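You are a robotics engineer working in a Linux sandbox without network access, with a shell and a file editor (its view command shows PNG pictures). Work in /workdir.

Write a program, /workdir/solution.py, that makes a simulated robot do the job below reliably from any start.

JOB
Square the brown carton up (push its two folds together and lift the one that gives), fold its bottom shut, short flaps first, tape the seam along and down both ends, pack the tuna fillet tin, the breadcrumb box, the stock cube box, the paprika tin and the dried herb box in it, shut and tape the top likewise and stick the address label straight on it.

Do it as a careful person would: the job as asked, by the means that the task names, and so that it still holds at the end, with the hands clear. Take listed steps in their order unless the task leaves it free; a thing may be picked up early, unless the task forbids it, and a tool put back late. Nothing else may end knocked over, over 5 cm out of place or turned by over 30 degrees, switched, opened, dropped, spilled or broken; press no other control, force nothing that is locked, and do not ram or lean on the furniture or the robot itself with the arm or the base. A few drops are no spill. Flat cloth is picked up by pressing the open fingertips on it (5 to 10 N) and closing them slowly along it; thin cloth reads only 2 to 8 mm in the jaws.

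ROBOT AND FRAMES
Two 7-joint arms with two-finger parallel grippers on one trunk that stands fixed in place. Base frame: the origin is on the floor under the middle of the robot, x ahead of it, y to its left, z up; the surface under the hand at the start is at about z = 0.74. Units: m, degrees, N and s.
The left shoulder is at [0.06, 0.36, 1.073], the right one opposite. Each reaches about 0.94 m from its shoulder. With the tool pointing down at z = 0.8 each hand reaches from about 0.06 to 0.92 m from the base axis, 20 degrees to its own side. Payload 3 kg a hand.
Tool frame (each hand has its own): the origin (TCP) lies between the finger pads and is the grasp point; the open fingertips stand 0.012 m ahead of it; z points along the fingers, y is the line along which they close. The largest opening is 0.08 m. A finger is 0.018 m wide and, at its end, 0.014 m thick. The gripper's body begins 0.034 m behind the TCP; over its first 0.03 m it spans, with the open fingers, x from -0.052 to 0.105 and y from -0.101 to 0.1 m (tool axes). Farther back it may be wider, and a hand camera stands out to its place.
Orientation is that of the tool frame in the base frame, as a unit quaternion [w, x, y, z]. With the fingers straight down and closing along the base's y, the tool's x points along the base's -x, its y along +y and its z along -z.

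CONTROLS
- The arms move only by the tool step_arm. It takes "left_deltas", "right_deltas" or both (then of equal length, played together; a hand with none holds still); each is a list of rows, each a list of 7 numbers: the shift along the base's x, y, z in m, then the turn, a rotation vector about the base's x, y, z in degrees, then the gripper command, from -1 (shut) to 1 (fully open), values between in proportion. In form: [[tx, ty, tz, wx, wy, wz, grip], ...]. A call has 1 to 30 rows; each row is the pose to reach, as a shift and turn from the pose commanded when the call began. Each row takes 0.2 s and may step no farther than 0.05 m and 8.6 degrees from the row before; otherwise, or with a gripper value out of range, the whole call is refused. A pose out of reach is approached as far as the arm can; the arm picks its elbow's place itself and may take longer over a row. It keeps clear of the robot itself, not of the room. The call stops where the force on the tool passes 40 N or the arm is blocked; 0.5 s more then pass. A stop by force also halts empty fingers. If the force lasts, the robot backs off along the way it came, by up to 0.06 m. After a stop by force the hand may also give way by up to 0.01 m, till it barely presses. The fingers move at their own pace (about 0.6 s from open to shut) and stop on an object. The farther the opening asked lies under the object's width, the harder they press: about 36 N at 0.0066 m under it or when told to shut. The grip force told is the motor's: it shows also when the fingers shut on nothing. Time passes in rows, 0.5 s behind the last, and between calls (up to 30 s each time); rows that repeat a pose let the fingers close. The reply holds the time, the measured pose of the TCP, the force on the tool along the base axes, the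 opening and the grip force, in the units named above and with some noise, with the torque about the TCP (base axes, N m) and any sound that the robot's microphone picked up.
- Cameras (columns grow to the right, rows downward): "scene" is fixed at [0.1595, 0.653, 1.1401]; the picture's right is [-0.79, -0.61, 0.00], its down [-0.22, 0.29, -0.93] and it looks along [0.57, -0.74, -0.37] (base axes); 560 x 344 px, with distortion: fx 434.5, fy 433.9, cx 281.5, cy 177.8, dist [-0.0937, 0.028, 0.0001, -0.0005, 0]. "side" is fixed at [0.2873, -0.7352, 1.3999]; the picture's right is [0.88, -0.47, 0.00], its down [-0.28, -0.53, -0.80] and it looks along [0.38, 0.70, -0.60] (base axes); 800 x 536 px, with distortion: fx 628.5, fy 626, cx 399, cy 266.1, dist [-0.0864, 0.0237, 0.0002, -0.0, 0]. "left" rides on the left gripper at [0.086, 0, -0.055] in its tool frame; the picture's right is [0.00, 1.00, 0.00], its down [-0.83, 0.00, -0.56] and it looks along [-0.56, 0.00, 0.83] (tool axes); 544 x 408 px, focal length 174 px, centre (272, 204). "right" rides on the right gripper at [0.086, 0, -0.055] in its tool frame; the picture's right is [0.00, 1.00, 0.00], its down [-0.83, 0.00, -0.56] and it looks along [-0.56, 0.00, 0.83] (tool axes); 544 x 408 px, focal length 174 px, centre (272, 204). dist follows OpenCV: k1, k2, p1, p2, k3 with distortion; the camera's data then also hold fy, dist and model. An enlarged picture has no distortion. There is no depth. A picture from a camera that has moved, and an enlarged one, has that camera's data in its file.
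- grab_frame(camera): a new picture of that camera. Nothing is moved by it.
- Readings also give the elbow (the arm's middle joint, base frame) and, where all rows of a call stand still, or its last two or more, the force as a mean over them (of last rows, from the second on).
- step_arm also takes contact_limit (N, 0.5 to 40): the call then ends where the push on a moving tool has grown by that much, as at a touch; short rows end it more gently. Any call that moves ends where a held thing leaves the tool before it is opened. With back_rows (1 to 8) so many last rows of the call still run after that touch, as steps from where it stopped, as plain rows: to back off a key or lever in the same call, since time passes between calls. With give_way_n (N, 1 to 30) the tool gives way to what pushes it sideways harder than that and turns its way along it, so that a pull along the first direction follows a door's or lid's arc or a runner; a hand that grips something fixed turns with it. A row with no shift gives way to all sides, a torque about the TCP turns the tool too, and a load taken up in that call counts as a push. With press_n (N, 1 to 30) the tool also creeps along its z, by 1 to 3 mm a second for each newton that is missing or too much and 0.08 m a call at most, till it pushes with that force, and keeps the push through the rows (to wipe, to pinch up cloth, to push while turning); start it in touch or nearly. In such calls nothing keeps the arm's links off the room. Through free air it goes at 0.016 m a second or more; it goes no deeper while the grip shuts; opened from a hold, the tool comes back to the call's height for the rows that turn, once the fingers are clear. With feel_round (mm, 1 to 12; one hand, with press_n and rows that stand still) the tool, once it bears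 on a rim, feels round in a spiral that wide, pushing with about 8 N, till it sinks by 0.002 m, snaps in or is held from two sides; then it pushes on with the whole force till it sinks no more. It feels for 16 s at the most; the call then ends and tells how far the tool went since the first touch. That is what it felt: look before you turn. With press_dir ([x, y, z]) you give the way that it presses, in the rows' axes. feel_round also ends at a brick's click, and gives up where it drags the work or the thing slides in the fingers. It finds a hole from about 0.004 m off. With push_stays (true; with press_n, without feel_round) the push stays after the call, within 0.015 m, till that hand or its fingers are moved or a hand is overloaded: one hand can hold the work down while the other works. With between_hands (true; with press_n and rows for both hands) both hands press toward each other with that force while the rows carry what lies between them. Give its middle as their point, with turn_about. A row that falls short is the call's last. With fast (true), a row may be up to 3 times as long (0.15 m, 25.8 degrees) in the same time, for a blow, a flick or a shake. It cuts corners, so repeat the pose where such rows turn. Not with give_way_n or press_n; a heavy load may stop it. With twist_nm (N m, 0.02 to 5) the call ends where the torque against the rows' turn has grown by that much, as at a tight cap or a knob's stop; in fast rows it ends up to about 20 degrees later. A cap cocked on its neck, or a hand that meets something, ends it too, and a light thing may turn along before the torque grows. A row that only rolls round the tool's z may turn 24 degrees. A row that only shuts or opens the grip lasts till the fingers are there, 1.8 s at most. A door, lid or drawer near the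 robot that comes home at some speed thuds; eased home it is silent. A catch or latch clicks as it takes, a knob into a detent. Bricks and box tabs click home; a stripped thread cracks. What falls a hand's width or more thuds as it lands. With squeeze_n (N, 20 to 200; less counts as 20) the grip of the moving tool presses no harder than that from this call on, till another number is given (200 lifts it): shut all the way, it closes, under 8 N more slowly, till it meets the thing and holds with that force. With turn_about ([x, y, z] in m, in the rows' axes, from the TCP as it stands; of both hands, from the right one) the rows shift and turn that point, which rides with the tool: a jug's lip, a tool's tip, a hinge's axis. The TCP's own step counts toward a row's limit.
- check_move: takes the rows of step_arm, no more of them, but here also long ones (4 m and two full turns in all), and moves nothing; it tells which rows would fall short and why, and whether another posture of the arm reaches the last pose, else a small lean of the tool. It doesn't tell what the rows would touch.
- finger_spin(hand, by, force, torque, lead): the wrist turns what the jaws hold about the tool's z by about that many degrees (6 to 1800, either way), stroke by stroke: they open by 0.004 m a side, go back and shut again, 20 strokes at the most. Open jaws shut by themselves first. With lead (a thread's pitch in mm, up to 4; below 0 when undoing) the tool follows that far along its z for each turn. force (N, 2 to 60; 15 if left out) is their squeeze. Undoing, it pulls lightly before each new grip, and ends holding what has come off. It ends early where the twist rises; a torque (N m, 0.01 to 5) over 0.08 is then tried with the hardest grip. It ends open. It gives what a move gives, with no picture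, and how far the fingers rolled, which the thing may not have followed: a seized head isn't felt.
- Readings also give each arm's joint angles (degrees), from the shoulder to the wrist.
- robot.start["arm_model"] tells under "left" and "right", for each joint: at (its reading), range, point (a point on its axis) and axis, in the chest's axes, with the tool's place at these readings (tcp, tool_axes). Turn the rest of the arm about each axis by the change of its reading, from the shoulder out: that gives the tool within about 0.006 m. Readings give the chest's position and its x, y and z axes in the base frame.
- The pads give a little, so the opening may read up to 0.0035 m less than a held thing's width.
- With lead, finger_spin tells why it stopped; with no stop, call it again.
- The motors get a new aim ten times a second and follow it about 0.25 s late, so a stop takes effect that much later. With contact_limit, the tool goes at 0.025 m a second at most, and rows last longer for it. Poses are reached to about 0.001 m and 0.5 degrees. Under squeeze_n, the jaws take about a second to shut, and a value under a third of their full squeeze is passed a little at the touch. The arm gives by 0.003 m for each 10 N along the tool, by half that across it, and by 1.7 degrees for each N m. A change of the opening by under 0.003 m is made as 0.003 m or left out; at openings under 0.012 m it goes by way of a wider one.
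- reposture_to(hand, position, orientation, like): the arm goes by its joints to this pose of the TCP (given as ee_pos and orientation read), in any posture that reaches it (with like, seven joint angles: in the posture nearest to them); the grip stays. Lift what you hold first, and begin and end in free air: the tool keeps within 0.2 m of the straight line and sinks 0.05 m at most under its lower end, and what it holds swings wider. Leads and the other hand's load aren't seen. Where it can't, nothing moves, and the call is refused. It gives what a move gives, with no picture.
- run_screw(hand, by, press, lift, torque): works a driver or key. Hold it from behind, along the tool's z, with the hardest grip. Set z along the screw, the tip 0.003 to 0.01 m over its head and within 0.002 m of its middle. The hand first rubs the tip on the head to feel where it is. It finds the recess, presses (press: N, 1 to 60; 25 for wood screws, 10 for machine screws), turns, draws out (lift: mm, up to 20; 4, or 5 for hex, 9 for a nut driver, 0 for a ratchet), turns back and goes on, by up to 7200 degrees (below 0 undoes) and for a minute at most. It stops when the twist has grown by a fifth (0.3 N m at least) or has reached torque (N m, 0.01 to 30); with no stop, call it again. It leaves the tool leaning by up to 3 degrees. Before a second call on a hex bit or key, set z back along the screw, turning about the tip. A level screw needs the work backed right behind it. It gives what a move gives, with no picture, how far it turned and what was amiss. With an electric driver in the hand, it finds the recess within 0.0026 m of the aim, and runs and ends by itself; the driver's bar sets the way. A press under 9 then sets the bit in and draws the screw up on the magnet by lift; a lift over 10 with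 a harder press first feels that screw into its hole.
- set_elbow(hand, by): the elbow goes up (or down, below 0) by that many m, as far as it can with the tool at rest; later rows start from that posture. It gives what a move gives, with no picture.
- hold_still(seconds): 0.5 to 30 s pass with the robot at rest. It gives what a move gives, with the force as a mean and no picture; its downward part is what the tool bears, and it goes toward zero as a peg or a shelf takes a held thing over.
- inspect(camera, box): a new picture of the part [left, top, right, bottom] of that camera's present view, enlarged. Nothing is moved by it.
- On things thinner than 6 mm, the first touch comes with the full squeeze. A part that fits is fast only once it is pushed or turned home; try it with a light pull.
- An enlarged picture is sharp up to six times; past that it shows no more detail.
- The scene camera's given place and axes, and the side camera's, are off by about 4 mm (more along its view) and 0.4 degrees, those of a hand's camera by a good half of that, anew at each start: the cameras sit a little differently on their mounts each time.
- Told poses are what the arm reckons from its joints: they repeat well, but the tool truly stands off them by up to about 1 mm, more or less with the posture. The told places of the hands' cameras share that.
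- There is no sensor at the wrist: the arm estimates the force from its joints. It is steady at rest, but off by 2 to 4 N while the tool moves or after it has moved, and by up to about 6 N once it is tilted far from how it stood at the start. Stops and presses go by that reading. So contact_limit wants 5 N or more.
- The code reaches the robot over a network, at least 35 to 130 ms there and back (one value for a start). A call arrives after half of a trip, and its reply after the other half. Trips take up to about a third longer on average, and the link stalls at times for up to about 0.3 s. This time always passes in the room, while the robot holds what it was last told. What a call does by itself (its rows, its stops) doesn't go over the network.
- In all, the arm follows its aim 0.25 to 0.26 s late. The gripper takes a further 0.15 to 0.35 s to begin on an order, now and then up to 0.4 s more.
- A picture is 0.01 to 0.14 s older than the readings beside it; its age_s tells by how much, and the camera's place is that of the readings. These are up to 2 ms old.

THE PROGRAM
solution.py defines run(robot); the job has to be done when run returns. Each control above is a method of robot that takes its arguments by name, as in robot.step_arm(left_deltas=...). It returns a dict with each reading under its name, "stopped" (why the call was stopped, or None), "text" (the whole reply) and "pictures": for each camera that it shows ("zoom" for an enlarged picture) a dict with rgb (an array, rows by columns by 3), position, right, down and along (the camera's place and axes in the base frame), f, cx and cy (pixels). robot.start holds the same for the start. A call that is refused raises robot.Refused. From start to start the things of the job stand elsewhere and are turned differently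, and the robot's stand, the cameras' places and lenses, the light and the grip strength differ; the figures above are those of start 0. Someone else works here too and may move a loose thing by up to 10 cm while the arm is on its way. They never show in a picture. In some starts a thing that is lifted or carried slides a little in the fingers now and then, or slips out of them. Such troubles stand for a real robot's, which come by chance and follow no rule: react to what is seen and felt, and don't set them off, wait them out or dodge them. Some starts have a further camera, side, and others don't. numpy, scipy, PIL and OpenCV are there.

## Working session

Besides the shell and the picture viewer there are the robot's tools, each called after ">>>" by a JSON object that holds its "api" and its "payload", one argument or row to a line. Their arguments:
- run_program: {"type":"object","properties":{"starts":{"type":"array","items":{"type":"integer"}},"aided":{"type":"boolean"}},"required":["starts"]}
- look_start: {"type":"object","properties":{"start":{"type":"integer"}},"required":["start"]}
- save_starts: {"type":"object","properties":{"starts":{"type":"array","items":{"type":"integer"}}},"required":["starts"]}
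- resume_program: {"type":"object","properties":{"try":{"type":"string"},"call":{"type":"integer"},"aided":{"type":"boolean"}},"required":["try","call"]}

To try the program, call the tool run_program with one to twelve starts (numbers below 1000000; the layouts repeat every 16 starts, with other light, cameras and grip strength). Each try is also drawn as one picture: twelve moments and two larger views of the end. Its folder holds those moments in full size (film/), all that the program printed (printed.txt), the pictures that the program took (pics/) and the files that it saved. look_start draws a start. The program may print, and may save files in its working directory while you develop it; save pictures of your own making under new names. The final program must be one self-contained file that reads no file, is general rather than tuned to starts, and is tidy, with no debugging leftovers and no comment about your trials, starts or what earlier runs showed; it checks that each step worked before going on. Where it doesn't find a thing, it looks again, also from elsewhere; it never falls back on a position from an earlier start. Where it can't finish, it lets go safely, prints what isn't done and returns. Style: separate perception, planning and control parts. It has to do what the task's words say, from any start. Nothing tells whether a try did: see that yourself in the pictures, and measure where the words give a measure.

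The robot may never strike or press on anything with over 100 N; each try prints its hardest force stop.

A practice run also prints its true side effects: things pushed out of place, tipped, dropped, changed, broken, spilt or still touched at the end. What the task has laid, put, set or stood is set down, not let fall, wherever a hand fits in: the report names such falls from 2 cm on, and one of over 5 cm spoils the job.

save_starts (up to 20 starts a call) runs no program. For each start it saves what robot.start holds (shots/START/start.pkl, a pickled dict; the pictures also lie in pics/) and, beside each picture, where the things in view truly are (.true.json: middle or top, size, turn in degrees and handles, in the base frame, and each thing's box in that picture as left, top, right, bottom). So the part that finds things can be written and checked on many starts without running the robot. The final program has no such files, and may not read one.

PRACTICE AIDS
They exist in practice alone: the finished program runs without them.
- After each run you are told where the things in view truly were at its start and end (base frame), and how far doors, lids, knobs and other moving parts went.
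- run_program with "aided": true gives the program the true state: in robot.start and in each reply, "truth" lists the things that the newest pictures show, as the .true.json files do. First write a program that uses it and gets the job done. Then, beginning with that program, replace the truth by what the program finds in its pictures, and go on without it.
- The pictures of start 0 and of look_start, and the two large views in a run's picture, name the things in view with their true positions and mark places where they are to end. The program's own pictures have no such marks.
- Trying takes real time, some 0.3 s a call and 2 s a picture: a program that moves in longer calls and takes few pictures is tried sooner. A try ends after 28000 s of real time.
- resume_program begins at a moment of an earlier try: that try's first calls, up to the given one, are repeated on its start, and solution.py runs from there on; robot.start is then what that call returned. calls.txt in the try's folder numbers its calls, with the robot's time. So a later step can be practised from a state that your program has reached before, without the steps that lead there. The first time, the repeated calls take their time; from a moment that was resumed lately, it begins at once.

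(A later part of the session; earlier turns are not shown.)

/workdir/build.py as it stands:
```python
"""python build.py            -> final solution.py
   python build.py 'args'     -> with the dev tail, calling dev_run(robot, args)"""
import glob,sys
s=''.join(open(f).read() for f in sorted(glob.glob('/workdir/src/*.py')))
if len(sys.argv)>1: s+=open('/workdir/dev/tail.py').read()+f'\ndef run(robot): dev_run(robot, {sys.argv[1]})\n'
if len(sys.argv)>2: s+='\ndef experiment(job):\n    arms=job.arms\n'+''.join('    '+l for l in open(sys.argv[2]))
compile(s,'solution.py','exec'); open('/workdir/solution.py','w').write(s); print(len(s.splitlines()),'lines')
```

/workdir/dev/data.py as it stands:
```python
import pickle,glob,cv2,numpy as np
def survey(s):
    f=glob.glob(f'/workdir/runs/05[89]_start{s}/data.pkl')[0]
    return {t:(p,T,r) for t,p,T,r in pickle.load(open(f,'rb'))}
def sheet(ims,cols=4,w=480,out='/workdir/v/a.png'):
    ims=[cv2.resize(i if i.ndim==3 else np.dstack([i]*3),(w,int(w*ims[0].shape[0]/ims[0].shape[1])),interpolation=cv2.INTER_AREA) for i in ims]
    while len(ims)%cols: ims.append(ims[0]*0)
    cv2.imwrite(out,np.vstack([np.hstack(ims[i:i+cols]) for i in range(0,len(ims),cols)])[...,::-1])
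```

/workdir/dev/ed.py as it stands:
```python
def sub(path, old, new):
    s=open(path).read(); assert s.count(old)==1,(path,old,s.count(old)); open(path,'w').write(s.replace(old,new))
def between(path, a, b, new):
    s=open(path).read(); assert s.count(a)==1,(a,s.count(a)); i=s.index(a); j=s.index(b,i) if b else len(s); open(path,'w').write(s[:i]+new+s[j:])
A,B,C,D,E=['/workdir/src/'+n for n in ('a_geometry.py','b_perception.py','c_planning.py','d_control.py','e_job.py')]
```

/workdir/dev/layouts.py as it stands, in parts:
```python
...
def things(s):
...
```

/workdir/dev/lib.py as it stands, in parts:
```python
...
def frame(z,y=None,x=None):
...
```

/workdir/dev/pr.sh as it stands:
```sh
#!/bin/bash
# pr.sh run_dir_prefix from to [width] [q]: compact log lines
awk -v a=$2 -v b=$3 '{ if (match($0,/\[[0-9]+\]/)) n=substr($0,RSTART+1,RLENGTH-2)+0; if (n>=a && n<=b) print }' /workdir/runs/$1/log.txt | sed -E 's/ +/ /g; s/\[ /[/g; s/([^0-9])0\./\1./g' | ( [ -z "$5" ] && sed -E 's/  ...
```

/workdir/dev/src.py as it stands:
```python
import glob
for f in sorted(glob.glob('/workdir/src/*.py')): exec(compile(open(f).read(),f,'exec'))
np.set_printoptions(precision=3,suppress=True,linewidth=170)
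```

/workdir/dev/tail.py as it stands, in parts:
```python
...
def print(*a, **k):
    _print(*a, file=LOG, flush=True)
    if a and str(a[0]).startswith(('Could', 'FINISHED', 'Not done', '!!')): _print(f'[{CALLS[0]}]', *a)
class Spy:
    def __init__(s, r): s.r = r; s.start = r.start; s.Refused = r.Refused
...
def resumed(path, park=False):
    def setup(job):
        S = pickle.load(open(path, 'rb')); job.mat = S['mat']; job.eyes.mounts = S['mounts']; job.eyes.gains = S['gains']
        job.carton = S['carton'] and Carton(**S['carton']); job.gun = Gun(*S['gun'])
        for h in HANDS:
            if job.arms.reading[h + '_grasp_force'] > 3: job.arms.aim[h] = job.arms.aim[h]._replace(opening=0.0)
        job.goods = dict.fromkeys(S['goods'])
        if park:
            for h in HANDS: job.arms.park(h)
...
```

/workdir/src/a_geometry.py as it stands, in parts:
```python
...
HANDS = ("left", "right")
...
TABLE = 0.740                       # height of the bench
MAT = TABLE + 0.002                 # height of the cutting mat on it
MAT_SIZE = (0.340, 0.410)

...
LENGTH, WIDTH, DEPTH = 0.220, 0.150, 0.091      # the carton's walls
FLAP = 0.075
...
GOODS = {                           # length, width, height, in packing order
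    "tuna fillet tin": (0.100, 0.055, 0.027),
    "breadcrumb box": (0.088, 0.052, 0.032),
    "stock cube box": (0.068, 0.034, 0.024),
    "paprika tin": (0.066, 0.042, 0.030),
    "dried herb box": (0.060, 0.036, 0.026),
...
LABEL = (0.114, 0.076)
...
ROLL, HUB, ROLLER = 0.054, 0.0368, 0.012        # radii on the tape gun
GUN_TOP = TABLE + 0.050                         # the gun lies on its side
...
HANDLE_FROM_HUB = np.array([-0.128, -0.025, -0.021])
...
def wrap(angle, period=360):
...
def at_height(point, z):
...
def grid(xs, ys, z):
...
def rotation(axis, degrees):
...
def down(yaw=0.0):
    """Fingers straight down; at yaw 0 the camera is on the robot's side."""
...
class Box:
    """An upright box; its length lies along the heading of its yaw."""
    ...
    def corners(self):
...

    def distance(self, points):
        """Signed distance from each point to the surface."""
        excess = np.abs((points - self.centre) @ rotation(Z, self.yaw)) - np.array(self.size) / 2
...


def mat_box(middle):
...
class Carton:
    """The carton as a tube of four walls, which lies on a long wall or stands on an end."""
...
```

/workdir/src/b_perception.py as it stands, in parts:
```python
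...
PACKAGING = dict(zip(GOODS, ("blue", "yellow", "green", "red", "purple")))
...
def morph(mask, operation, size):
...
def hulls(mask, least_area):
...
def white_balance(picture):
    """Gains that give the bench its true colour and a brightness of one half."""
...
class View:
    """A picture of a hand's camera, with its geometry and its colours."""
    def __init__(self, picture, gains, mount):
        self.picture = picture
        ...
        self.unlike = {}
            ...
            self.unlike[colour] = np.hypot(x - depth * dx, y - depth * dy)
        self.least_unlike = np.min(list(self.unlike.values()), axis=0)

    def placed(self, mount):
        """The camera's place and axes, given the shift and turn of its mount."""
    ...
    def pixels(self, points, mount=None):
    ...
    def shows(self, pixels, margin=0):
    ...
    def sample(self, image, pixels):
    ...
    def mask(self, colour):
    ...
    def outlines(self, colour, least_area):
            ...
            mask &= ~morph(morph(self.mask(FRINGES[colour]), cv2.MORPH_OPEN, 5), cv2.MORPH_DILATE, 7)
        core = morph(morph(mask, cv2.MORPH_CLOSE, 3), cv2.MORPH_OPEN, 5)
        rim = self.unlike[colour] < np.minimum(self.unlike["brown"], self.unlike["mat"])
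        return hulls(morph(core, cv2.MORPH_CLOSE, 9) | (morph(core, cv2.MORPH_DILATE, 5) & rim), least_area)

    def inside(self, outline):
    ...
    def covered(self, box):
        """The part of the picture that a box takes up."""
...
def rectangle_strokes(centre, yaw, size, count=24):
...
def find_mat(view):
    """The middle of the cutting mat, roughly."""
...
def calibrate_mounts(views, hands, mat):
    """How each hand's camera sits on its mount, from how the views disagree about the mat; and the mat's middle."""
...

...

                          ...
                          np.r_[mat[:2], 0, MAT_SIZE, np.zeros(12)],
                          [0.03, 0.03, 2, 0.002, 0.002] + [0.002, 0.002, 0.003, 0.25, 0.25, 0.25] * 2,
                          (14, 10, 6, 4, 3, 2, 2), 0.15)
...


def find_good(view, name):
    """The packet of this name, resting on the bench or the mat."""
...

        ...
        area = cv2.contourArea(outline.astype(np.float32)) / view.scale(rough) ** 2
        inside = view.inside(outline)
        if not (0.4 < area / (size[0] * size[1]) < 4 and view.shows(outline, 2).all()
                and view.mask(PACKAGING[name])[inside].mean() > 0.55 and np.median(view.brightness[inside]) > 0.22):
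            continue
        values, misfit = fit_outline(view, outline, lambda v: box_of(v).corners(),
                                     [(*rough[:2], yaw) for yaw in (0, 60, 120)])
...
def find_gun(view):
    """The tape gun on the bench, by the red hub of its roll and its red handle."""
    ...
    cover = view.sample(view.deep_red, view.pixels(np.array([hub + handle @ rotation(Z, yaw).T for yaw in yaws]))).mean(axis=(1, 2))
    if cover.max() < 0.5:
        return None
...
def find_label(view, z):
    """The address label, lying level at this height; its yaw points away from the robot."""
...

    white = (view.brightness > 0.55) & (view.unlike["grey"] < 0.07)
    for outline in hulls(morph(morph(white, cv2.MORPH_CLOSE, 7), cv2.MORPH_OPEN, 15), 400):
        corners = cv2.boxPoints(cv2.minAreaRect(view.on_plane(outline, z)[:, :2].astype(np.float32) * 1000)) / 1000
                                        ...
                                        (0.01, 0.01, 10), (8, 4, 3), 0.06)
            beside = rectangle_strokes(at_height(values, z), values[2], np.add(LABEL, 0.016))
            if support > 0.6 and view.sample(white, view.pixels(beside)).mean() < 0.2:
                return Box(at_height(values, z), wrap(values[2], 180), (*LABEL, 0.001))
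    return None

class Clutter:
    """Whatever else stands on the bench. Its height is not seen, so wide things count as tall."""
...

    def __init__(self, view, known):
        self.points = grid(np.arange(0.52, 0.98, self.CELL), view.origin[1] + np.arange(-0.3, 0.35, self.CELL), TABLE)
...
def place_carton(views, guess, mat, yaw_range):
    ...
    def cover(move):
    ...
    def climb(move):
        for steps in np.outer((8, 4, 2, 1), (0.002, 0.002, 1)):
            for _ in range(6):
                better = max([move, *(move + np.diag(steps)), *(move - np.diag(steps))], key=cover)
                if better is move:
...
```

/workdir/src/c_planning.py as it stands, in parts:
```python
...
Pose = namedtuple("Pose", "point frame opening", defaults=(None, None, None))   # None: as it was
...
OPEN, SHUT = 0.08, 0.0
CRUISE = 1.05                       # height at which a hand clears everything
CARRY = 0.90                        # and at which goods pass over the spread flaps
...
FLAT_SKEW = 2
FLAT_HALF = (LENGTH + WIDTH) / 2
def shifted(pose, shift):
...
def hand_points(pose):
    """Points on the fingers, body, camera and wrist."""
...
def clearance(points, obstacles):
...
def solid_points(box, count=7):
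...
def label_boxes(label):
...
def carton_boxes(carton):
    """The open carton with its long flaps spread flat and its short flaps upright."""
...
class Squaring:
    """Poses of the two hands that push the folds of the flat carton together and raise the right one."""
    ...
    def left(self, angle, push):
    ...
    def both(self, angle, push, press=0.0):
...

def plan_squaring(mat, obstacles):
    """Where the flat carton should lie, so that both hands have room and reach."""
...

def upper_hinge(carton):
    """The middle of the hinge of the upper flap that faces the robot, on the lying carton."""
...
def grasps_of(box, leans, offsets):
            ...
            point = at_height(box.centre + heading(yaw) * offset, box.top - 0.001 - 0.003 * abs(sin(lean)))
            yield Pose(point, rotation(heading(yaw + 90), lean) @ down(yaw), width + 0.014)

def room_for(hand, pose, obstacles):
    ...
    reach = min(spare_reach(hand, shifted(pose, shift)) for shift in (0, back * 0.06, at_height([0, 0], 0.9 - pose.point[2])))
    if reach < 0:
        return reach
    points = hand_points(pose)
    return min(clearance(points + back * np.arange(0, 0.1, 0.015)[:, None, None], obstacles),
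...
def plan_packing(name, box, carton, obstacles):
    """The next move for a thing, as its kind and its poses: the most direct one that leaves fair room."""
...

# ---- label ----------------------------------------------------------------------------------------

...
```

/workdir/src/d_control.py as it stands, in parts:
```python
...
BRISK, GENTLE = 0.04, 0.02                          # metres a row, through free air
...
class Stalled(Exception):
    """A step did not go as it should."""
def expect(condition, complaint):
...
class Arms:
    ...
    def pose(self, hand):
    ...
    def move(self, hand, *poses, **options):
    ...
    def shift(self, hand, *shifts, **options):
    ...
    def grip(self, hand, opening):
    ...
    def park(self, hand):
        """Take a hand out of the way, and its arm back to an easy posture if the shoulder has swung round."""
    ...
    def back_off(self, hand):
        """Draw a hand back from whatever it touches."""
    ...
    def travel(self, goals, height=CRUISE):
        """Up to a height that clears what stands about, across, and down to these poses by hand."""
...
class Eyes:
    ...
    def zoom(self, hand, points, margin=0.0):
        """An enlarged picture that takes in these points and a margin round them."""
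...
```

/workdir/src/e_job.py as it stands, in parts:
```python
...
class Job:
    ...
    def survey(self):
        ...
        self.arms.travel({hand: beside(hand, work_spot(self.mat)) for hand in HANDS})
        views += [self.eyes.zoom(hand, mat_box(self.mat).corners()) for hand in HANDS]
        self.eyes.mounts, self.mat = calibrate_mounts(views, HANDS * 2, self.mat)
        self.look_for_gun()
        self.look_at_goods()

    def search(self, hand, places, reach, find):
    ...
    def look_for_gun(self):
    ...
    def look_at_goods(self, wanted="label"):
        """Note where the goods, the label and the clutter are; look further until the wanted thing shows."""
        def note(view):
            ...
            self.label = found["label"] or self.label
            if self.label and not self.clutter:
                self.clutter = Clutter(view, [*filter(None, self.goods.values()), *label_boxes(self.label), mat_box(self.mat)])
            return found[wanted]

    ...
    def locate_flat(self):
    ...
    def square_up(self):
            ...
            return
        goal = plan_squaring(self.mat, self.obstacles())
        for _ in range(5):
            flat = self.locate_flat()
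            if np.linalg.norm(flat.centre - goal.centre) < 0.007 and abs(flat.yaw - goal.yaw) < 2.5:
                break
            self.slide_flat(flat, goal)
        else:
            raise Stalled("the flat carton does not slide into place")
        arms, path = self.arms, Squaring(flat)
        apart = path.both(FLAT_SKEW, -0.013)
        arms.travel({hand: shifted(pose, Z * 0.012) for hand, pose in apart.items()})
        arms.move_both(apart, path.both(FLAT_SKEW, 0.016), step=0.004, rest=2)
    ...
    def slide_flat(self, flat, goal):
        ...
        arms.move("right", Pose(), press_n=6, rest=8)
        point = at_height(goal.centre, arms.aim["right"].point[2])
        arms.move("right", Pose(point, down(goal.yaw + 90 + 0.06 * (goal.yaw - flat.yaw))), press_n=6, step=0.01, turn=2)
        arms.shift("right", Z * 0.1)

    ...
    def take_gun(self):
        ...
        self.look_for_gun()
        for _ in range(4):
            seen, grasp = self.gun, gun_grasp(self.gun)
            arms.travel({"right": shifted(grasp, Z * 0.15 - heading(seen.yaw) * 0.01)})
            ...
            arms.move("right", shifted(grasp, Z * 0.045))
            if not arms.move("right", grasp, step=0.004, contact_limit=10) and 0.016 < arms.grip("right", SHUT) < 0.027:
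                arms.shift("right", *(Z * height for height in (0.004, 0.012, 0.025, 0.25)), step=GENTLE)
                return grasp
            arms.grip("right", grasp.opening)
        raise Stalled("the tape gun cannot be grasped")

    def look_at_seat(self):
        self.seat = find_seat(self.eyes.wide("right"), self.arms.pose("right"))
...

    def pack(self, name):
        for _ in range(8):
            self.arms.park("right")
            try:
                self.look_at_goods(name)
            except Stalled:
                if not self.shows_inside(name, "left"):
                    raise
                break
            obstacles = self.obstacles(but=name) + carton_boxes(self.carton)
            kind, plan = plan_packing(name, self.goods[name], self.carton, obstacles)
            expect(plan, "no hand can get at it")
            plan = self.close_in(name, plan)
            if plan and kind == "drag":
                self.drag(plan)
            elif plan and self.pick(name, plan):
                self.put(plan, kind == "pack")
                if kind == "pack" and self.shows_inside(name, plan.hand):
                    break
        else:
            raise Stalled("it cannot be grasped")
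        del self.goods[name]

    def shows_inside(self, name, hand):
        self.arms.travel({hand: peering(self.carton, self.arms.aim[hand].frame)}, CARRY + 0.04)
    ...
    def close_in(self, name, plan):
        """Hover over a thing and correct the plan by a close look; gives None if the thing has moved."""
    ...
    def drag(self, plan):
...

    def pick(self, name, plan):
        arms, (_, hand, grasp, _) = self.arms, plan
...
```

View /workdir/v/a.png

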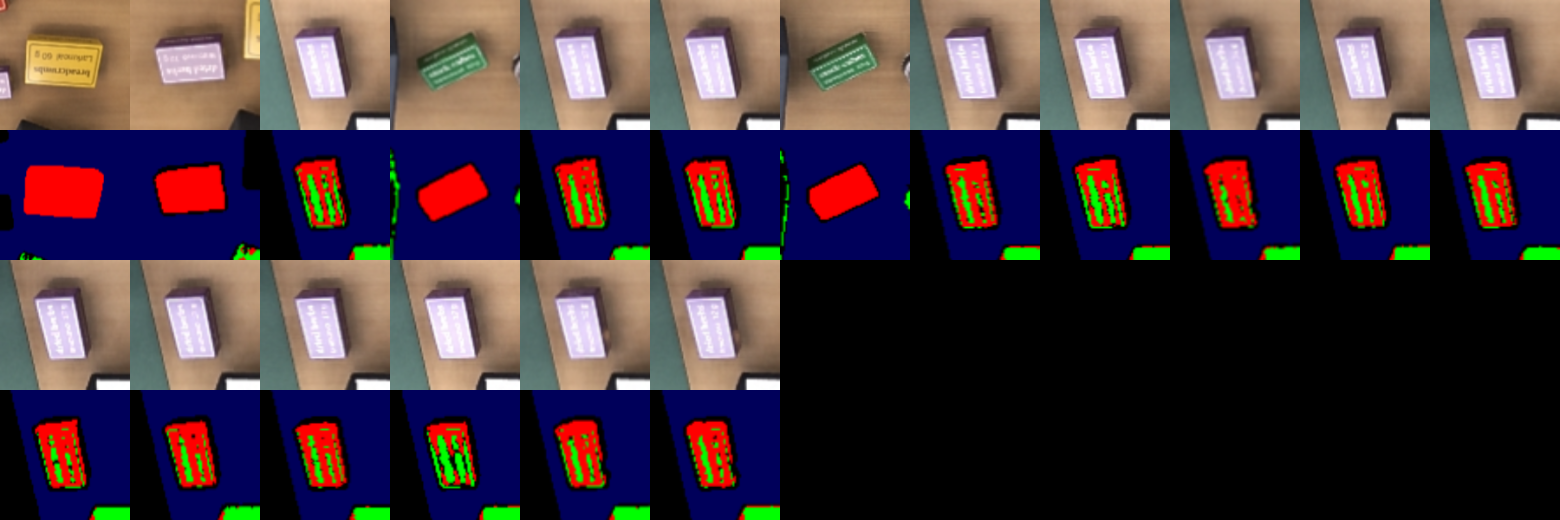

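```bash
cd /workdir && python - <<'EOF'
exec(open('/workdir/dev/ed.py').read())
sub(B,'''        self.least_unlike = np.min(list(self.unlike.values()), axis=0)
''','''        self.least_unlike = np.min(list(self.unlike.values()), axis=0)
        self.white = (self.brightness > 0.55) & (self.unlike["grey"] < 0.07)
''')
sub(B,'''        core = morph(morph(mask, cv2.MORPH_CLOSE, 3), cv2.MORPH_OPEN, 5)
''','''        mask |= self.white & morph(morph(mask, cv2.MORPH_OPEN, 3), cv2.MORPH_DILATE, 9)       # print and gloss
        core = morph(morph(mask, cv2.MORPH_CLOSE, 3), cv2.MORPH_OPEN, 5)
''')
sub(B,'''        inside = view.inside(outline)
        if not (0.4 < area / (size[0] * size[1]) < 4 and view.shows(outline, 2).all()
                and view.mask(PACKAGING[name])[inside].mean() > 0.55 and np.median(view.brightness[inside]) > 0.22):
''','''        inside = view.inside(outline)
        coloured = view.mask(PACKAGING[name])[inside]
        if not (0.4 < area / (size[0] * size[1]) < 4 and view.shows(outline, 2).all() and coloured.mean() > 0.25
                and np.mean(coloured | view.white[inside]) > 0.6 and np.median(view.brightness[inside]) > 0.22):
''')
sub(B,'''    white = (view.brightness > 0.55) & (view.unlike["grey"] < 0.07)
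    for outline in hulls(morph(morph(white,''','''    for outline in hulls(morph(morph(view.white,''')
sub(B,'view.sample(white, view.pixels(beside))','view.sample(view.white, view.pixels(beside))')
between(B,'    def __init__(self, view, known):','    def distance(self, points):\n        cells','''    def __init__(self, mat):
        self.points = grid(np.arange(0.52, 0.98, self.CELL), mat[1] + np.arange(0.05, 0.75, self.CELL), TABLE)
        self.taken = np.zeros(self.points.shape[:2], bool)
        self.gap = np.ones(self.taken.shape)

    def update(self, view, known):
        """Take in the part of the bench that this view shows, leaving out the known boxes."""
        other = morph((view.unlike["brown"] > 0.07) | (view.brightness < 0.24), cv2.MORPH_OPEN, 3)
        for box in known:
            other &= ~view.covered(replace(box, size=tuple(np.add(box.size, 0.016))))
        other = morph(other, cv2.MORPH_CLOSE, 9)
        levels = [view.pixels(self.points + Z * height) for height in (0.01, 0.025)]
        taken = np.all([view.sample(other, pixels) > 0.5 for pixels in levels], axis=0)
        self.taken = morph(np.where(view.shows(levels[0]) & view.shows(levels[1]), taken, self.taken), cv2.MORPH_OPEN, 5)
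        inward, outward = (cv2.distanceTransform(mask.astype(np.uint8), cv2.DIST_L2, 3) for mask in (self.taken, ~self.taken))
        self.gap = (np.minimum(outward, 100) - inward) * self.CELL

''')
sub(E,'''            if self.label and not self.clutter:
                self.clutter = Clutter(view, [*filter(None, self.goods.values()), *label_boxes(self.label), mat_box(self.mat)])
''','''            if self.label:
                carton = carton_boxes(self.carton) if self.carton and not self.carton.lying else []
                self.clutter.update(view, [*filter(None, self.goods.values()), *label_boxes(self.label), mat_box(self.mat), *carton])
''')
sub(E,'''        self.look_for_gun()
        self.look_at_goods()
''','''        self.clutter = Clutter(self.mat)
        self.look_for_gun()
        self.look_at_goods()
''')
sub(E,'views += [self.eyes.zoom(hand, mat_box(self.mat).corners()) for hand in HANDS]','views += [self.eyes.zoom(hand, mat_box(self.mat).corners(), 0.025) for hand in HANDS]')
sub(A,'MAT_SIZE = (0.340, 0.410)','MAT_SIZE = (0.339, 0.409)')
sub(B,'[0.03, 0.03, 2, 0.002, 0.002] + [0.002, 0.002, 0.003, 0.25, 0.25, 0.25] * 2','[0.03, 0.03, 2, 0.0015, 0.0015] + [0.002, 0.002, 0.003, 0.2, 0.2, 0.2] * 2')
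sub('/workdir/dev/tail.py',"        job.goods = dict.fromkeys(S['goods'])\n","        job.goods = dict.fromkeys(S['goods']); job.clutter = Clutter(job.mat)\n")
EOF
python dev/t_g2.py runs/075_start0 runs/076_start1 runs/076_start12 runs/067_start14; cat dev/t_goods.py; python dev/t_goods.py | tail -20
```

```text
076_start1 10 search breadcrumb box [5.2 1.8]
076_start1 10 search dried herb box [5.2 2. ]
076_start12 258 search stock cube box [3.8 5.2]
076_start12 290 search stock cube box [4.1 5.1]
125 [[[2.3, 1.0], [4.1, 2.8]], [[2.1, 0.5], [3.8, 1.0]]]
from data import *
from layouts import things
exec(open('../src/a_geometry.py').read()); exec(open('../src/b_perception.py').read())
np.set_printoptions(precision=1,suppress=True)
import time
for s in range(16):
    D=survey(s); T=things(s); G={h:white_balance(D['wide_'+h][0]) for h in HANDS}; V=lambda t,h,m=np.zeros(6):View(D[t][0],G[h],m)
    for t in D:
        for x in D[t][1].values(): T.setdefault(x['name'],x)
    mat=find_mat(V('wide_right','right')); t0=time.time()
    M,mat2=calibrate_mounts([V('wide_right','right'),V('wide_left','left'),V('flat','right')],['right','left','right'],mat)
    print(s,mat*1000,mat2*1000,{h:np.r_[M[h][:3]*1000,M[h][3:]] for h in M},round(time.time()-t0,2))
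    for tag in('goods','goods2'):
        v=V(tag,'left',M['left']); print('    ',end='')
        for n in GOODS:
            b=find_good(v,n)
            print(n[:4],None if b is None else ((b.centre-T[n]['centre'])[:2]*1000,round(wrap(b.yaw-T[n]['yaw'],180))),end=' | ')
        print()
    print('    ',end='')
    for tag in('wide_right','gun'):
        g=find_gun(V(tag,'right',M['right'])); t=T['red tape gun']
        print('gun',None if g is None else ((g.centre-t['centre']-rotation(Z,t['yaw'])@[0.04,0.009,0])[:2]*1000,round(g.yaw-t['yaw'],1)),end=' ')
    for tag in('goods','label','goods2'):
        g=find_label(V(tag,'left',M['left']),0.815); t=T['address label']
        print('label',None if g is None else ((g.centre-t['centre'])[:2]*1000,round(g.yaw-t['yaw']-90,1)),end=' ')
    print()Traceback (most recent call last):
  File "/workdir/dev/t_goods.py", line 3, in <module>
    exec(open('../src/a_geometry.py').read()); exec(open('../src/b_perception.py').read())
         ~~~~^^^^^^^^^^^^^^^^^^^^^^^^
FileNotFoundError: [Errno 2] No such file or directory: '../src/a_geometry.py'
```

```bash
cd /workdir/dev && cat > t_goods.py <<'E'
from data import *
from layouts import things
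from src import *
E=[];cl=[]
for s in range(16):
    D=survey(s); T=things(s); G={h:white_balance(D['wide_'+h][0]) for h in HANDS}; V=lambda t,h,m=np.zeros(6):View(D[t][0],G[h],m)
    for t in D:
        for x in D[t][1].values(): T.setdefault(x['name'],x)
    mat=find_mat(V('wide_right','right'))
    M,mat2=calibrate_mounts([V('wide_right','right'),V('wide_left','left'),V('flat','right')],['right','left','right'],mat)
    for tag in('goods','goods2'):
        v=V(tag,'left',M['left']); known=[]
        for n in GOODS:
            b=find_good(v,n); e=b and (np.linalg.norm(b.centre-T[n]['centre'])*1000,abs(wrap(b.yaw-T[n]['yaw'],180)))
            if b: E.append(e); known.append(b)
            if b is None or e[0]>6 or e[1]>6: print(s,tag,n,e and np.round(e,1),T[n]['centre'])
        g=find_label(v,0.815); t=T['address label']
        if g is None or np.linalg.norm(g.centre-t['centre'])>.007: print(s,tag,'label',g and g.centre-t['centre'])
        elif tag=='goods2': c=Clutter(mat2); c.update(v,known+label_boxes(g)+[mat_box(mat2)]); cl.append((c.taken*255).astype(np.uint8))
    for tag in('wide_right','gun'):
        g=find_gun(V(tag,'right',M['right'])); t=T['red tape gun']
        e=g and (np.linalg.norm((g.hub-t['centre']-rotation(Z,t['yaw'])@[0.04,0.009,0])[:2])*1000,abs(g.yaw-t['yaw']))
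        if g is None or e[0]>5 or e[1]>3: print(s,tag,'gun',e and np.round(e,1))
print(np.percentile(E,[50,90,100],axis=0))
sheet(cl,8,190)
E
python t_goods.py
```

```text
0 goods label [ 0.081 -0.164  0.   ]
0 goods2 tuna fillet tin None [0.571, 0.208, 0.753]
0 gun gun [5.3 0.7]
2 goods2 dried herb box None [0.556, 0.008, 0.753]
3 goods dried herb box [7.7 4.1] [0.882, -0.127, 0.754]
3 goods2 tuna fillet tin None [0.588, 0.155, 0.753]
3 goods2 dried herb box [8.4 6.9] [0.882, -0.127, 0.754]
3 wide_right gun [5.9 0.4]
5 goods2 stock cube box None [0.554, 0.002, 0.752]
5 gun gun None
6 goods stock cube box None [0.537, -0.009, 0.752]
6 goods2 tuna fillet tin None [0.569, 0.104, 0.753]
6 goods2 stock cube box None [0.537, -0.009, 0.752]
8 goods2 tuna fillet tin None [0.563, 0.253, 0.753]
9 goods2 stock cube box None [0.562, 0.006, 0.752]
9 wide_right gun [5.5 0.1]
10 goods2 stock cube box None [0.558, 0.019, 0.752]
10 wide_right gun [5.  0.4]
11 goods2 stock cube box None [0.564, -0.014, 0.752]
11 wide_right gun [6.8 0.7]
12 goods2 stock cube box [2.5 6.6] [0.845, 0.116, 0.752]
12 goods2 paprika tin None [0.572, -0.064, 0.755]
12 goods2 dried herb box None [0.734, -0.083, 0.753]
13 wide_right gun [5.9 0.5]
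14 goods stock cube box None [0.546, -0.128, 0.752]
14 goods label None
14 goods2 stock cube box None [0.546, -0.128, 0.752]
14 goods2 dried herb box [6.1 1. ] [0.75, -0.07, 0.753]
15 goods2 tuna fillet tin None [0.57, 0.141, 0.753]
[[2.078 0.665]
 [4.871 2.469]
 [8.422 6.851]]
```

View /workdir/v/a.png

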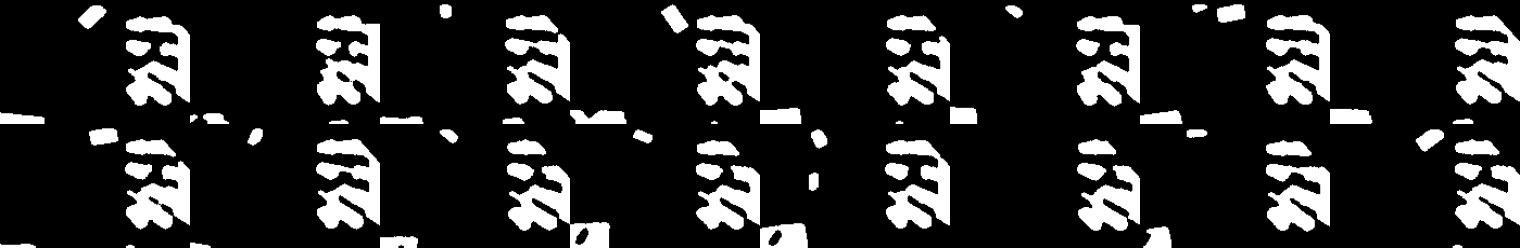

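```bash
cd /workdir/dev && python - <<'E'
from data import *
from src import *
ims=[]
for s,tag in((0,'goods'),(12,'goods2'),(5,'gun'),(14,'goods'),(6,'goods'),(3,'goods')):
    D=survey(s); im=D[tag][0]['rgb'].copy(); v=View(D[tag][0],white_balance(D['wide_left' if tag!='gun' else 'wide_right'][0]),np.zeros(6))
    g=find_label(v,.815)
    if g: cv2.polylines(im,[v.pixels(rectangle_strokes(g.centre,g.yaw,LABEL)[:,0]).astype(np.int32)],True,(255,0,0))
    ims.append(im)
sheet(ims,3,520)
E
```

```text
(no output)
```

View /workdir/v/a.png

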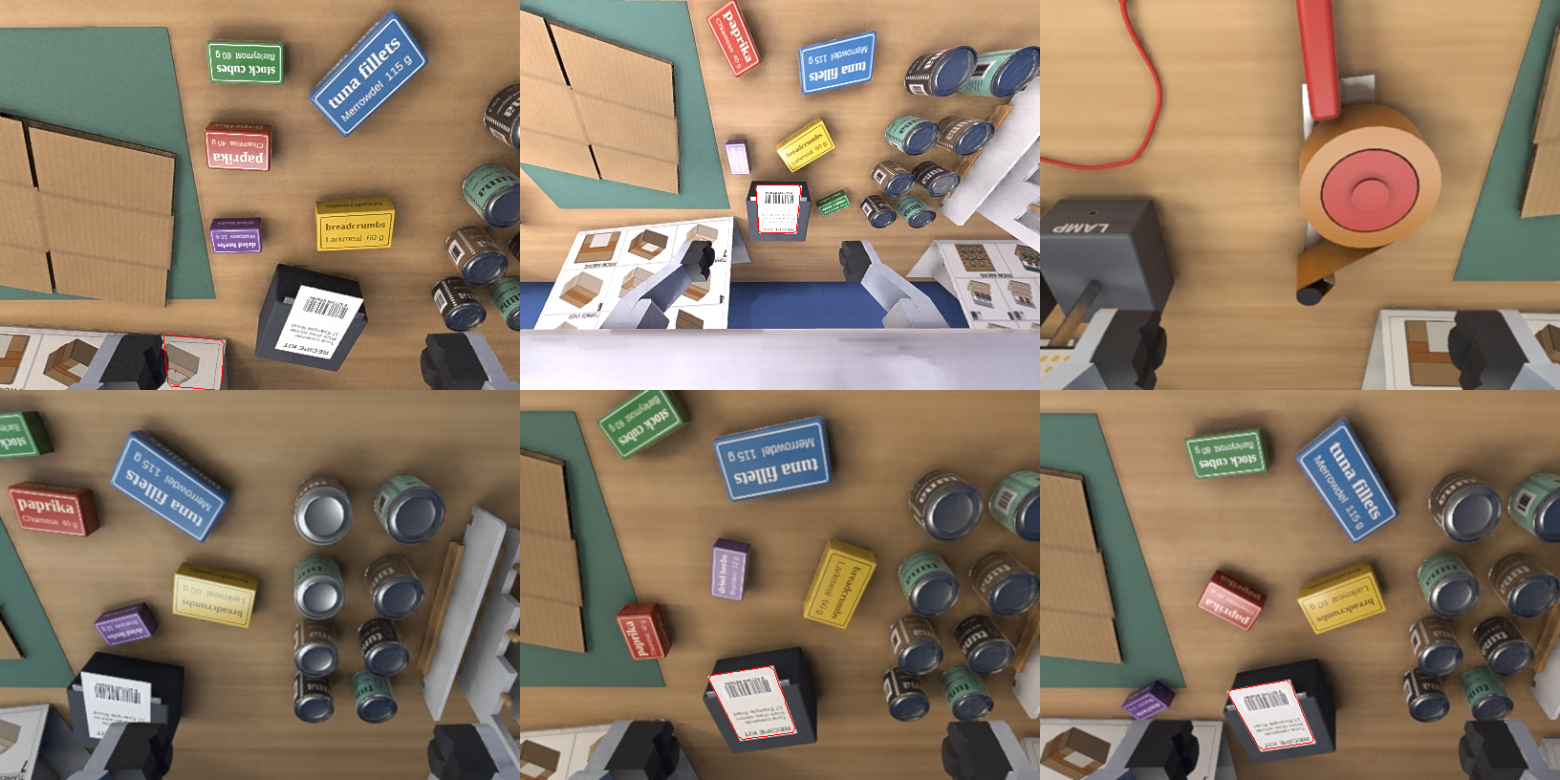

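```bash
cd /workdir/dev && python - <<'E'
from data import *
from src import *
for s in range(16):
  D=survey(s)
  for tag in ('gun','wide_right'):
    view=View(D[tag][0],white_balance(D['wide_right'][0]),np.zeros(6))
    cell = 0.004
    points = grid(np.arange(0.45, 1.0, cell), np.arange(-1.0, 0.3, cell), GUN_TOP)
    radii = np.hypot(*np.mgrid[-12:13, -12:13]) * cell
    disc, ring = radii < HUB - cell, (radii > HUB + cell) & (radii < ROLL - cell)
    red=view.sample(view.deep_red, view.pixels(points))
    likeness = cv2.filter2D(red, -1, disc / disc.sum() - ring / ring.sum()); i=np.unravel_index(likeness.argmax(),likeness.shape)
    rest=likeness.copy(); rest[max(0,i[0]-12):i[0]+12,max(0,i[1]-12):i[1]+12]=0
    print(s,tag,round(float(likeness.max()),2),round(float(rest.max()),2),end=' | ')
    if s==5 and tag=='gun': sheet([(view.deep_red*255).astype(np.uint8)],1,400); px=view.pixels(points[i]).astype(int); print(D[tag][0]['rgb'][px[1]+25,px[0]],white_balance(D['wide_right'][0]))
E
```

```text
0 gun 1.0 0.45 | 0 wide_right 1.0 0.54 | 1 gun 1.0 0.35 | 1 wide_right 1.0 0.68 | 2 gun 1.0 0.4 | 2 wide_right 1.0 0.68 | 3 gun 1.0 0.37 | 3 wide_right 1.0 0.68 | 4 gun 1.0 0.34 | 4 wide_right 1.0 0.64 | 5 gun 1.0 0.4 | [200  92  87] [0.977 0.972 1.003]
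5 wide_right 1.0 0.64 | 6 gun 1.0 0.33 | 6 wide_right 1.0 0.78 | 7 gun 1.0 0.34 | 7 wide_right 1.0 0.65 | 8 gun 1.0 0.39 | 8 wide_right 1.0 0.59 | 9 gun 1.0 0.33 | 9 wide_right 1.0 0.65 | 10 gun 1.0 0.37 | 10 wide_right 1.0 0.64 | 11 gun 1.0 0.43 | 11 wide_right 1.0 0.7 | 12 gun 1.0 0.42 | 12 wide_right 1.0 0.72 | 13 gun 1.0 0.36 | 13 wide_right 1.0 0.76 | 14 gun 1.0 0.52 | 14 wide_right 1.0 0.69 | 15 gun 1.0 0.33 | 15 wide_right 1.0 0.63 | 
```

```bash
cd /workdir && python - <<'EOF'
exec(open('/workdir/dev/ed.py').read())
sub(B,'    if cover.max() < 0.5:','    if cover.max() < 0.4:')
sub(B,'''            beside = rectangle_strokes(at_height(values, z), values[2], np.add(LABEL, 0.016))
            if support > 0.6 and view.sample(view.white, view.pixels(beside)).mean() < 0.2:
                return Box(at_height(values, z), wrap(values[2], 180), (*LABEL, 0.001))
''','''            label = Box(at_height(values, z), wrap(values[2], 180), (*LABEL, 0.001))
            rims = [view.pixels(rectangle_strokes(label.centre, label.yaw, np.add(LABEL, grown))) for grown in (-0.008, 0.016)]
            within, beyond = (view.sample(view.white, rim).mean() for rim in rims)
            if support > 0.6 and within > 0.7 and beyond < 0.2 and view.shows(rims[1]).all():
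                return label
''')
between(C,'def plan_squaring(','def upper_hinge(','''def squaring_merit(flat, mat, obstacles):
    """How much room and reach the hands have for squaring a flat carton that lies here."""
    path = Squaring(flat)
    poses = [*path.both(FLAT_SKEW, -0.013).values(), *(path.left(angle, 0) for angle in (66, 72, 84))]
    sheet = Box(flat.centre + Z * 0.006, flat.yaw, (2 * FLAT_HALF, DEPTH + 2 * FLAP, 0))
    points = np.concatenate([solid_points(sheet, 15), *map(hand_points, poses)])
    return min(clearance(points, obstacles), 0.012) + 3 * min(path.reach, 0.004) + 0.02 * path.slide \\
        - 0.03 * abs(flat.x - mat[0] + 0.055) - 0.02 * abs(flat.y - mat[1])


def plan_squaring(mat, obstacles):
    """Where the flat carton should lie."""
    return max((Carton(mat[0] + dx, mat[1] + dy, -90, FLAT_SKEW, lying=True)
                for dx in (-0.085, -0.07, -0.055, -0.04) for dy in np.arange(-0.05, 0.051, 0.005)),
               key=partial(squaring_merit, mat=mat, obstacles=obstacles))


def sliding(flat, goal, mat, height):
    """Poses that slide the flat carton to the goal. It turns only while it slides, so the way may be a detour."""
    turn, way = goal.yaw - flat.yaw, np.linalg.norm(goal.centre - flat.centre)
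    midway = (flat.centre + goal.centre) / 2
    midway[0] = min(midway[0] + np.sqrt(max((0.005 * turn) ** 2 - way ** 2, 0)) / 2, max(mat[0], midway[0]))
    return [Pose(at_height(point, height), down(flat.yaw + 90 + share * turn)) for point, share in ((midway, 0.53), (goal.centre, 1.06))]


''')
between(E,'        goal = plan_squaring(','        arms, path = self.arms, Squaring(flat)','''        goal = plan_squaring(self.mat, self.obstacles())
        merit = partial(squaring_merit, mat=self.mat, obstacles=self.obstacles())
        for slides in range(6):
            flat = self.locate_flat()
            near = np.linalg.norm(flat.centre - goal.centre) < 0.015 and abs(flat.yaw - goal.yaw) < 2.5 + 0.5 * slides
            if near and merit(flat) > merit(goal) - 0.003 * (1 + slides):
                break
            self.slide_flat(flat, goal)
        else:
            raise Stalled("the flat carton does not slide into place")
''')
sub(E,'''        point = at_height(goal.centre, arms.aim["right"].point[2])
        arms.move("right", Pose(point, down(goal.yaw + 90 + 0.06 * (goal.yaw - flat.yaw))), press_n=6, step=0.01, turn=2)
''','''        arms.move("right", *sliding(flat, goal, self.mat, arms.aim["right"].point[2]), press_n=6, step=0.01, turn=2)
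''')
sub(C,'''    if reach < 0:
        return reach
    points = hand_points(pose)''','''    if reach < 0.004:
        return reach - 0.004
    points = hand_points(pose)''')
between(E,'    def pack(self, name):','    def shows_inside(','''    def pack(self, name):
        for tries in range(10):
            self.arms.park("right")
            try:
                self.look_at_goods(name)
                obstacles = self.obstacles(but=name) + carton_boxes(self.carton)
                kind, plan = plan_packing(name, self.goods[name], self.carton, obstacles)
                expect(plan, "no hand can get at it")
            except Stalled:
                if not self.shows_inside(name, "left"):
                    raise
                break
            plan = self.close_in(name, plan)
            if plan and kind == "drag":
                self.drag(plan)
            elif plan and self.transfer(plan, kind == "pack") and kind == "pack" and self.shows_inside(name, plan.hand):
                break
        else:
            raise Stalled("it does not stay in the fingers")
        del self.goods[name]

''')
between(E,'    def pick(self, name, plan):','    # ---- label','''    def transfer(self, plan, inside):
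        """Pick a thing up and set it down; tells whether it got there."""
        arms, (_, hand, grasp, release) = self.arms, plan
        try:
            return self.pick(hand, grasp) and self.put(hand, release, inside)
        except Stalled as trouble:
            print(f"Trying again: {trouble}.")
            if arms.aim[hand].opening == SHUT and arms.pose(hand).opening > grasp.opening - PLAY - 0.006:
                self.put(hand, grasp, False)
            arms.back_off(hand)
            return False

    def pick(self, hand, grasp):
        arms, back = self.arms, -grasp.frame[:, 2]
        arms.move(hand, shifted(grasp, back * 0.025))
        held = not arms.move(hand, grasp, step=0.004, contact_limit=10) and abs(arms.grip(hand, SHUT) - grasp.opening + PLAY) < 0.006
        if not held:
            arms.grip(hand, grasp.opening)
        arms.move(hand, Pose(grasp.point + Z * 0.01), Pose(grasp.point + Z * 0.01 + back * 0.07), step=GENTLE)
        return held

    def put(self, hand, release, inside):
        arms = self.arms
        over = Pose(at_height(release.point, CARRY), release.frame)
        entry = shifted(over, self.carton.across * 0.16) if inside else over
        arms.travel({hand: entry}, CARRY)
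        arms.move(hand, over, Pose(release.point + Z * 0.015))
        arms.move(hand, Pose(release.point), step=0.004, contact_limit=10)
        arms.grip(hand, release.opening - 0.004)
        arms.move(hand, Pose(release.point - release.frame[:, 2] * 0.11))
        return True

''')
sub(E,'        for tries in range(10):\n            self.arms.park("right")','        for _ in range(10):\n            self.arms.park("right")')
sub(C,'down(yaw), width + 0.014)','down(yaw), width + PLAY)')
sub(C,'CRUISE = 1.05 ','PLAY = 0.014                        # the fingers open this much wider than what they take\nCRUISE = 1.05 ')
sub(E,'''            if not arms.move("right", grasp, step=0.004, contact_limit=10) and 0.016 < arms.grip("right", SHUT) < 0.027:
                arms.shift("right", *(Z * height for height in (0.004, 0.012, 0.025, 0.25)), step=GENTLE)
                return grasp
            arms.grip("right", grasp.opening)
''','''            if not arms.move("right", grasp, step=0.004, contact_limit=10) and 0.016 < arms.grip("right", SHUT) < 0.027:
                with suppress(Stalled):
                    arms.shift("right", *(Z * height for height in (0.004, 0.012, 0.025, 0.25)), step=GENTLE)
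                if arms.pose("right").opening > 0.016:
                    return grasp
            arms.grip("right", grasp.opening)
''')
sub(E,'''        for _ in range(4):
            seen, grasp''','''        for _ in range(6):
            seen, grasp''')
sub('/workdir/dev/tail.py',"('Could', 'FINISHED', 'Not done', '!!')","('Could', 'Trying', 'FINISHED', 'Not done', '!!')")
EOF
cd dev && python t_goods.py | grep -i "label\|gun gun"; cd .. && python build.py 'first=0,last=99'; python - <<'E'
import pickle,sys
sys.path.insert(0,'/workdir/dev')
from data import *
D=pickle.load(open('/workdir/runs/076_start12/data.pkl','rb'))
sheet([d['picture']['rgb'] for d in D if 'endcheck' in d['who']],2,500)
E
```

```text
0 gun gun [5.3 0.7]
5 gun gun None
14 goods label None
1884 lines
```

View /workdir/v/a.png

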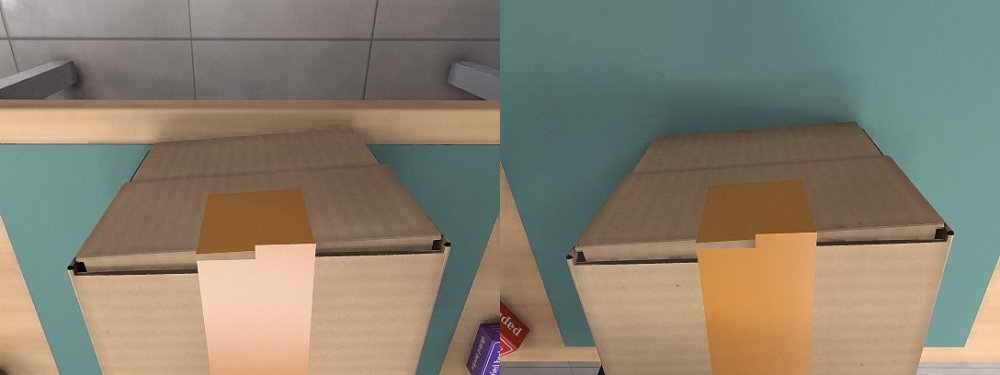

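```bash
cd /workdir && dev/pr.sh 076_start1 103 120 90; dev/pr.sh 076_start1 152 169 90;  dev/pr.sh 076_start1 205 223 90; cd dev; python - <<'E'
from data import *
from src import *
D=survey(5); view=View(D['gun'][0],white_balance(D['wide_right'][0]),np.zeros(6))
import src
t=D['gun'][1]['red tape gun']; hub=at_height(t['centre']+rotation(Z,t['yaw'])@[0.04,0.009,0],GUN_TOP)
handle = grid(np.linspace(-0.055, 0.035, 19), np.linspace(-0.014, 0.014, 15), 0) + HANDLE_FROM_HUB
px=view.pixels(hub + handle @ rotation(Z, t['yaw']).T); print(view.shows(px).mean(), view.sample(view.deep_red,px).mean(), D['gun'][2]['right_ee_pos'] if isinstance(D['gun'][2],dict) else '')
E
```

```text
 find_seat [103] [-.396 .003]
 [104] roll R p[.792 -.323 1.049] F[-1 -2 -4] o22 
 [105] roll R p[.783 -.322 1.05 ] F[1 -2 0] o22 heard: thud 
 [106] roll R p[.782 -.322 1.05 ] F[1 -2 2] o22 
 [107] roll R p[.78 -.321 1.05 ] F[2 -3 2] o22 
 [108] roll R p[.778 -.322 1.05 ] F[3 -1 2] o22 
 [109] roll R p[.776 -.322 1.05 ] F[1 -1 0] o22 
 [110] roll R p[.774 -.322 1.05 ] F[-1 -1 0] o22 
 [111] roll R p[.772 -.322 1.05 ] F[1 -2 1] o22 
 [112] roll R p[.77 -.322 1.05 ] F[0 -2 3] o22 
 [113] roll R p[.768 -.321 1.05 ] F[0 -2 3] o22 
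 [114] roll R p[.766 -.322 1.05 ] F[2 -2 2] o22 
 [115] roll R p[.764 -.322 1.05 ] F[1 -2 2] o22 
 [116] put_gun_back R p[.76 -.492 1.169] F[0 -3 -5] o22 
 [117] put_gun_back R p[.62 -.54 1.074] F[-2 -1 -5] o22 
 [118] put_gun_back R p[.664 -.666 .852] F[-4 -2 1] o22 
 find_seat [119] None
 [120] put_gun_back R p[.664 -.666 .852] F[-1 -1 -1] o50 
 [152] roll R p[.785 -.309 1.049] F[-4 -3 -5] o22 
 [153] roll R p[.777 -.31 1.049] F[0 -1 -4] o22 
 [154] roll R p[.775 -.31 1.049] F[1 -2 -4] o22 
 [155] roll R p[.773 -.309 1.05 ] F[2 -3 -5] o22 heard: rip 
 [156] roll R p[.772 -.309 1.062] F[2 -1 -8] o22 heard: rip 
 [157] roll R p[.772 -.309 1.08 ] F[2 -2 -4] o22 
 [158] roll R p[.772 -.309 1.08 ] F[4 -2 -3] o22 heard: rip 
 [159] roll R p[.688 -.315 1.102] F[-2 -1 1] o22 heard: rip 
 [160] roll R p[.688 -.315 1.102] F[-2 -2 6] o22 
 [161] roll R p[.688 -.315 1.101] F[-2 -2 10] o22 
 [162] roll R p[.687 -.315 1.101] F[-2 -3 11] o22 
 [163] roll R p[.687 -.315 1.101] F[-2 -2 15] o22 
 [164] roll R p[.687 -.315 1.1 ] F[-3 -2 19] o22 
 [165] roll R p[.688 -.314 1.1 ] F[-4 -2 22] o22 
 [166] roll R p[.688 -.314 1.099] F[-6 -2 24] o22 
 [167] roll R p[.691 -.315 1.084] F[5 -3 -2] o24 
 [168] put_gun_back R p[.699 -.484 1.204] F[0 -2 -4] o22 heard: snap 
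 [169] put_gun_back R p[.676 -.572 1.051] F[0 0 -5] o22 
 [205] roll R p[.783 -.312 1.05 ] F[-1 -3 -2] o22 
 [206] roll R p[.775 -.312 1.05 ] F[0 -3 -5] o22 
 [207] roll R p[.773 -.312 1.05 ] F[1 -3 -5] o22 
 [208] roll R p[.771 -.312 1.049] F[1 -3 -5] o22 
 [209] roll R p[.77 -.312 1.049] F[2 -2 -3] o22 
 [210] roll R p[.768 -.312 1.049] F[4 0 -4] o22 heard: rip 
 [211] roll R p[.767 -.312 1.062] F[3 -1 -5] o22 heard: rip 
 [212] roll R p[.767 -.312 1.081] F[2 -3 -7] o22 heard: rip 
 [213] roll R p[.687 -.315 1.102] F[-2 -4 -2] o22 heard: rip 
 [214] roll R p[.686 -.315 1.101] F[-4 -5 4] o22 
 [215] roll R p[.686 -.315 1.101] F[-3 -5 7] o22 
 [216] roll R p[.686 -.315 1.101] F[-4 -5 11] o22 
 [217] roll R p[.686 -.315 1.101] F[-4 -4 13] o22 
 [218] roll R p[.686 -.316 1.1 ] F[-4 -4 17] o22 
 [219] roll R p[.687 -.315 1.099] F[1 -2 14] o22 
 [220] roll R p[.688 -.316 1.089] F[2 -5 0] o23 
 [221] roll R p[.688 -.316 1.088] F[3 -4 2] o23 
 [222] put_gun_back R p[.694 -.485 1.204] F[0 -2 -5] o22 heard: snap 
 [223] put_gun_back R p[.665 -.557 1.06 ] F[-1 -1 -4] o22 
0.47719298245614034 0.35611635 [0.6597, -0.6506, 0.98]
```

```bash
cd /workdir && python - <<'E'
import pickle,sys
sys.path.insert(0,'/workdir/dev')
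from data import *
D=pickle.load(open('/workdir/runs/076_start1/data.pkl','rb'))
S=[d for d in D if d['call'] in (103,119,151,171,204,225,142)]
for d in S: t=d['truth'].get('red tape gun'); print(d['call'],d['pose'][0].round(3),t and (t['centre'],t['tilt'],t['yaw'],t['foot_top_z']))
sheet([d['picture']['rgb'] for d in S[:6]],3,500)
E
ls runs/076_start1/film; grep -n "" runs/076_start1/calls.txt | sed -n '104,107p;118,124p' | cut -c1-200
```

```text
103 [ 0.792 -0.349  1.119] ([0.813, -0.346, 1.079], 90, 0.0, [0.92, 1.237])
119 [ 0.664 -0.666  0.852] None
142 [ 0.66  -0.607  1.05 ] None
151 [ 0.786 -0.338  1.119] ([0.807, -0.334, 1.08], 90, 5.0, [0.921, 1.238])
171 [ 0.762 -0.674  0.851] ([0.797, -0.643, 0.849], 0, 19.0, [0.819, 0.879])
204 [ 0.784 -0.339  1.119] ([0.805, -0.333, 1.08], 92, 20.0, [0.92, 1.239])
225 [ 0.762 -0.672  0.852] ([0.795, -0.64, 0.847], 2, 21.0, [0.812, 0.882])
00_0s.png
01_28s.png
02_54s.png
03_73s.png
04_101s.png
05_128s.png
06_168s.png
07_218s.png
08_275s.png
09_324s.png
10_405s.png
11_487s.png
104:104 224.3 s step_arm
105:105 225.2 s step_arm
106:106 226.0 s step_arm
107:107 226.8 s step_arm
118:118 246.2 s step_arm
119:119 246.3 s grab_frame
120:120 248.3 s step_arm
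121:121 251.1 s step_arm
122:122 253.4 s step_arm
123:123 259.2 s step_arm
124:124 261.0 s step_arm
```

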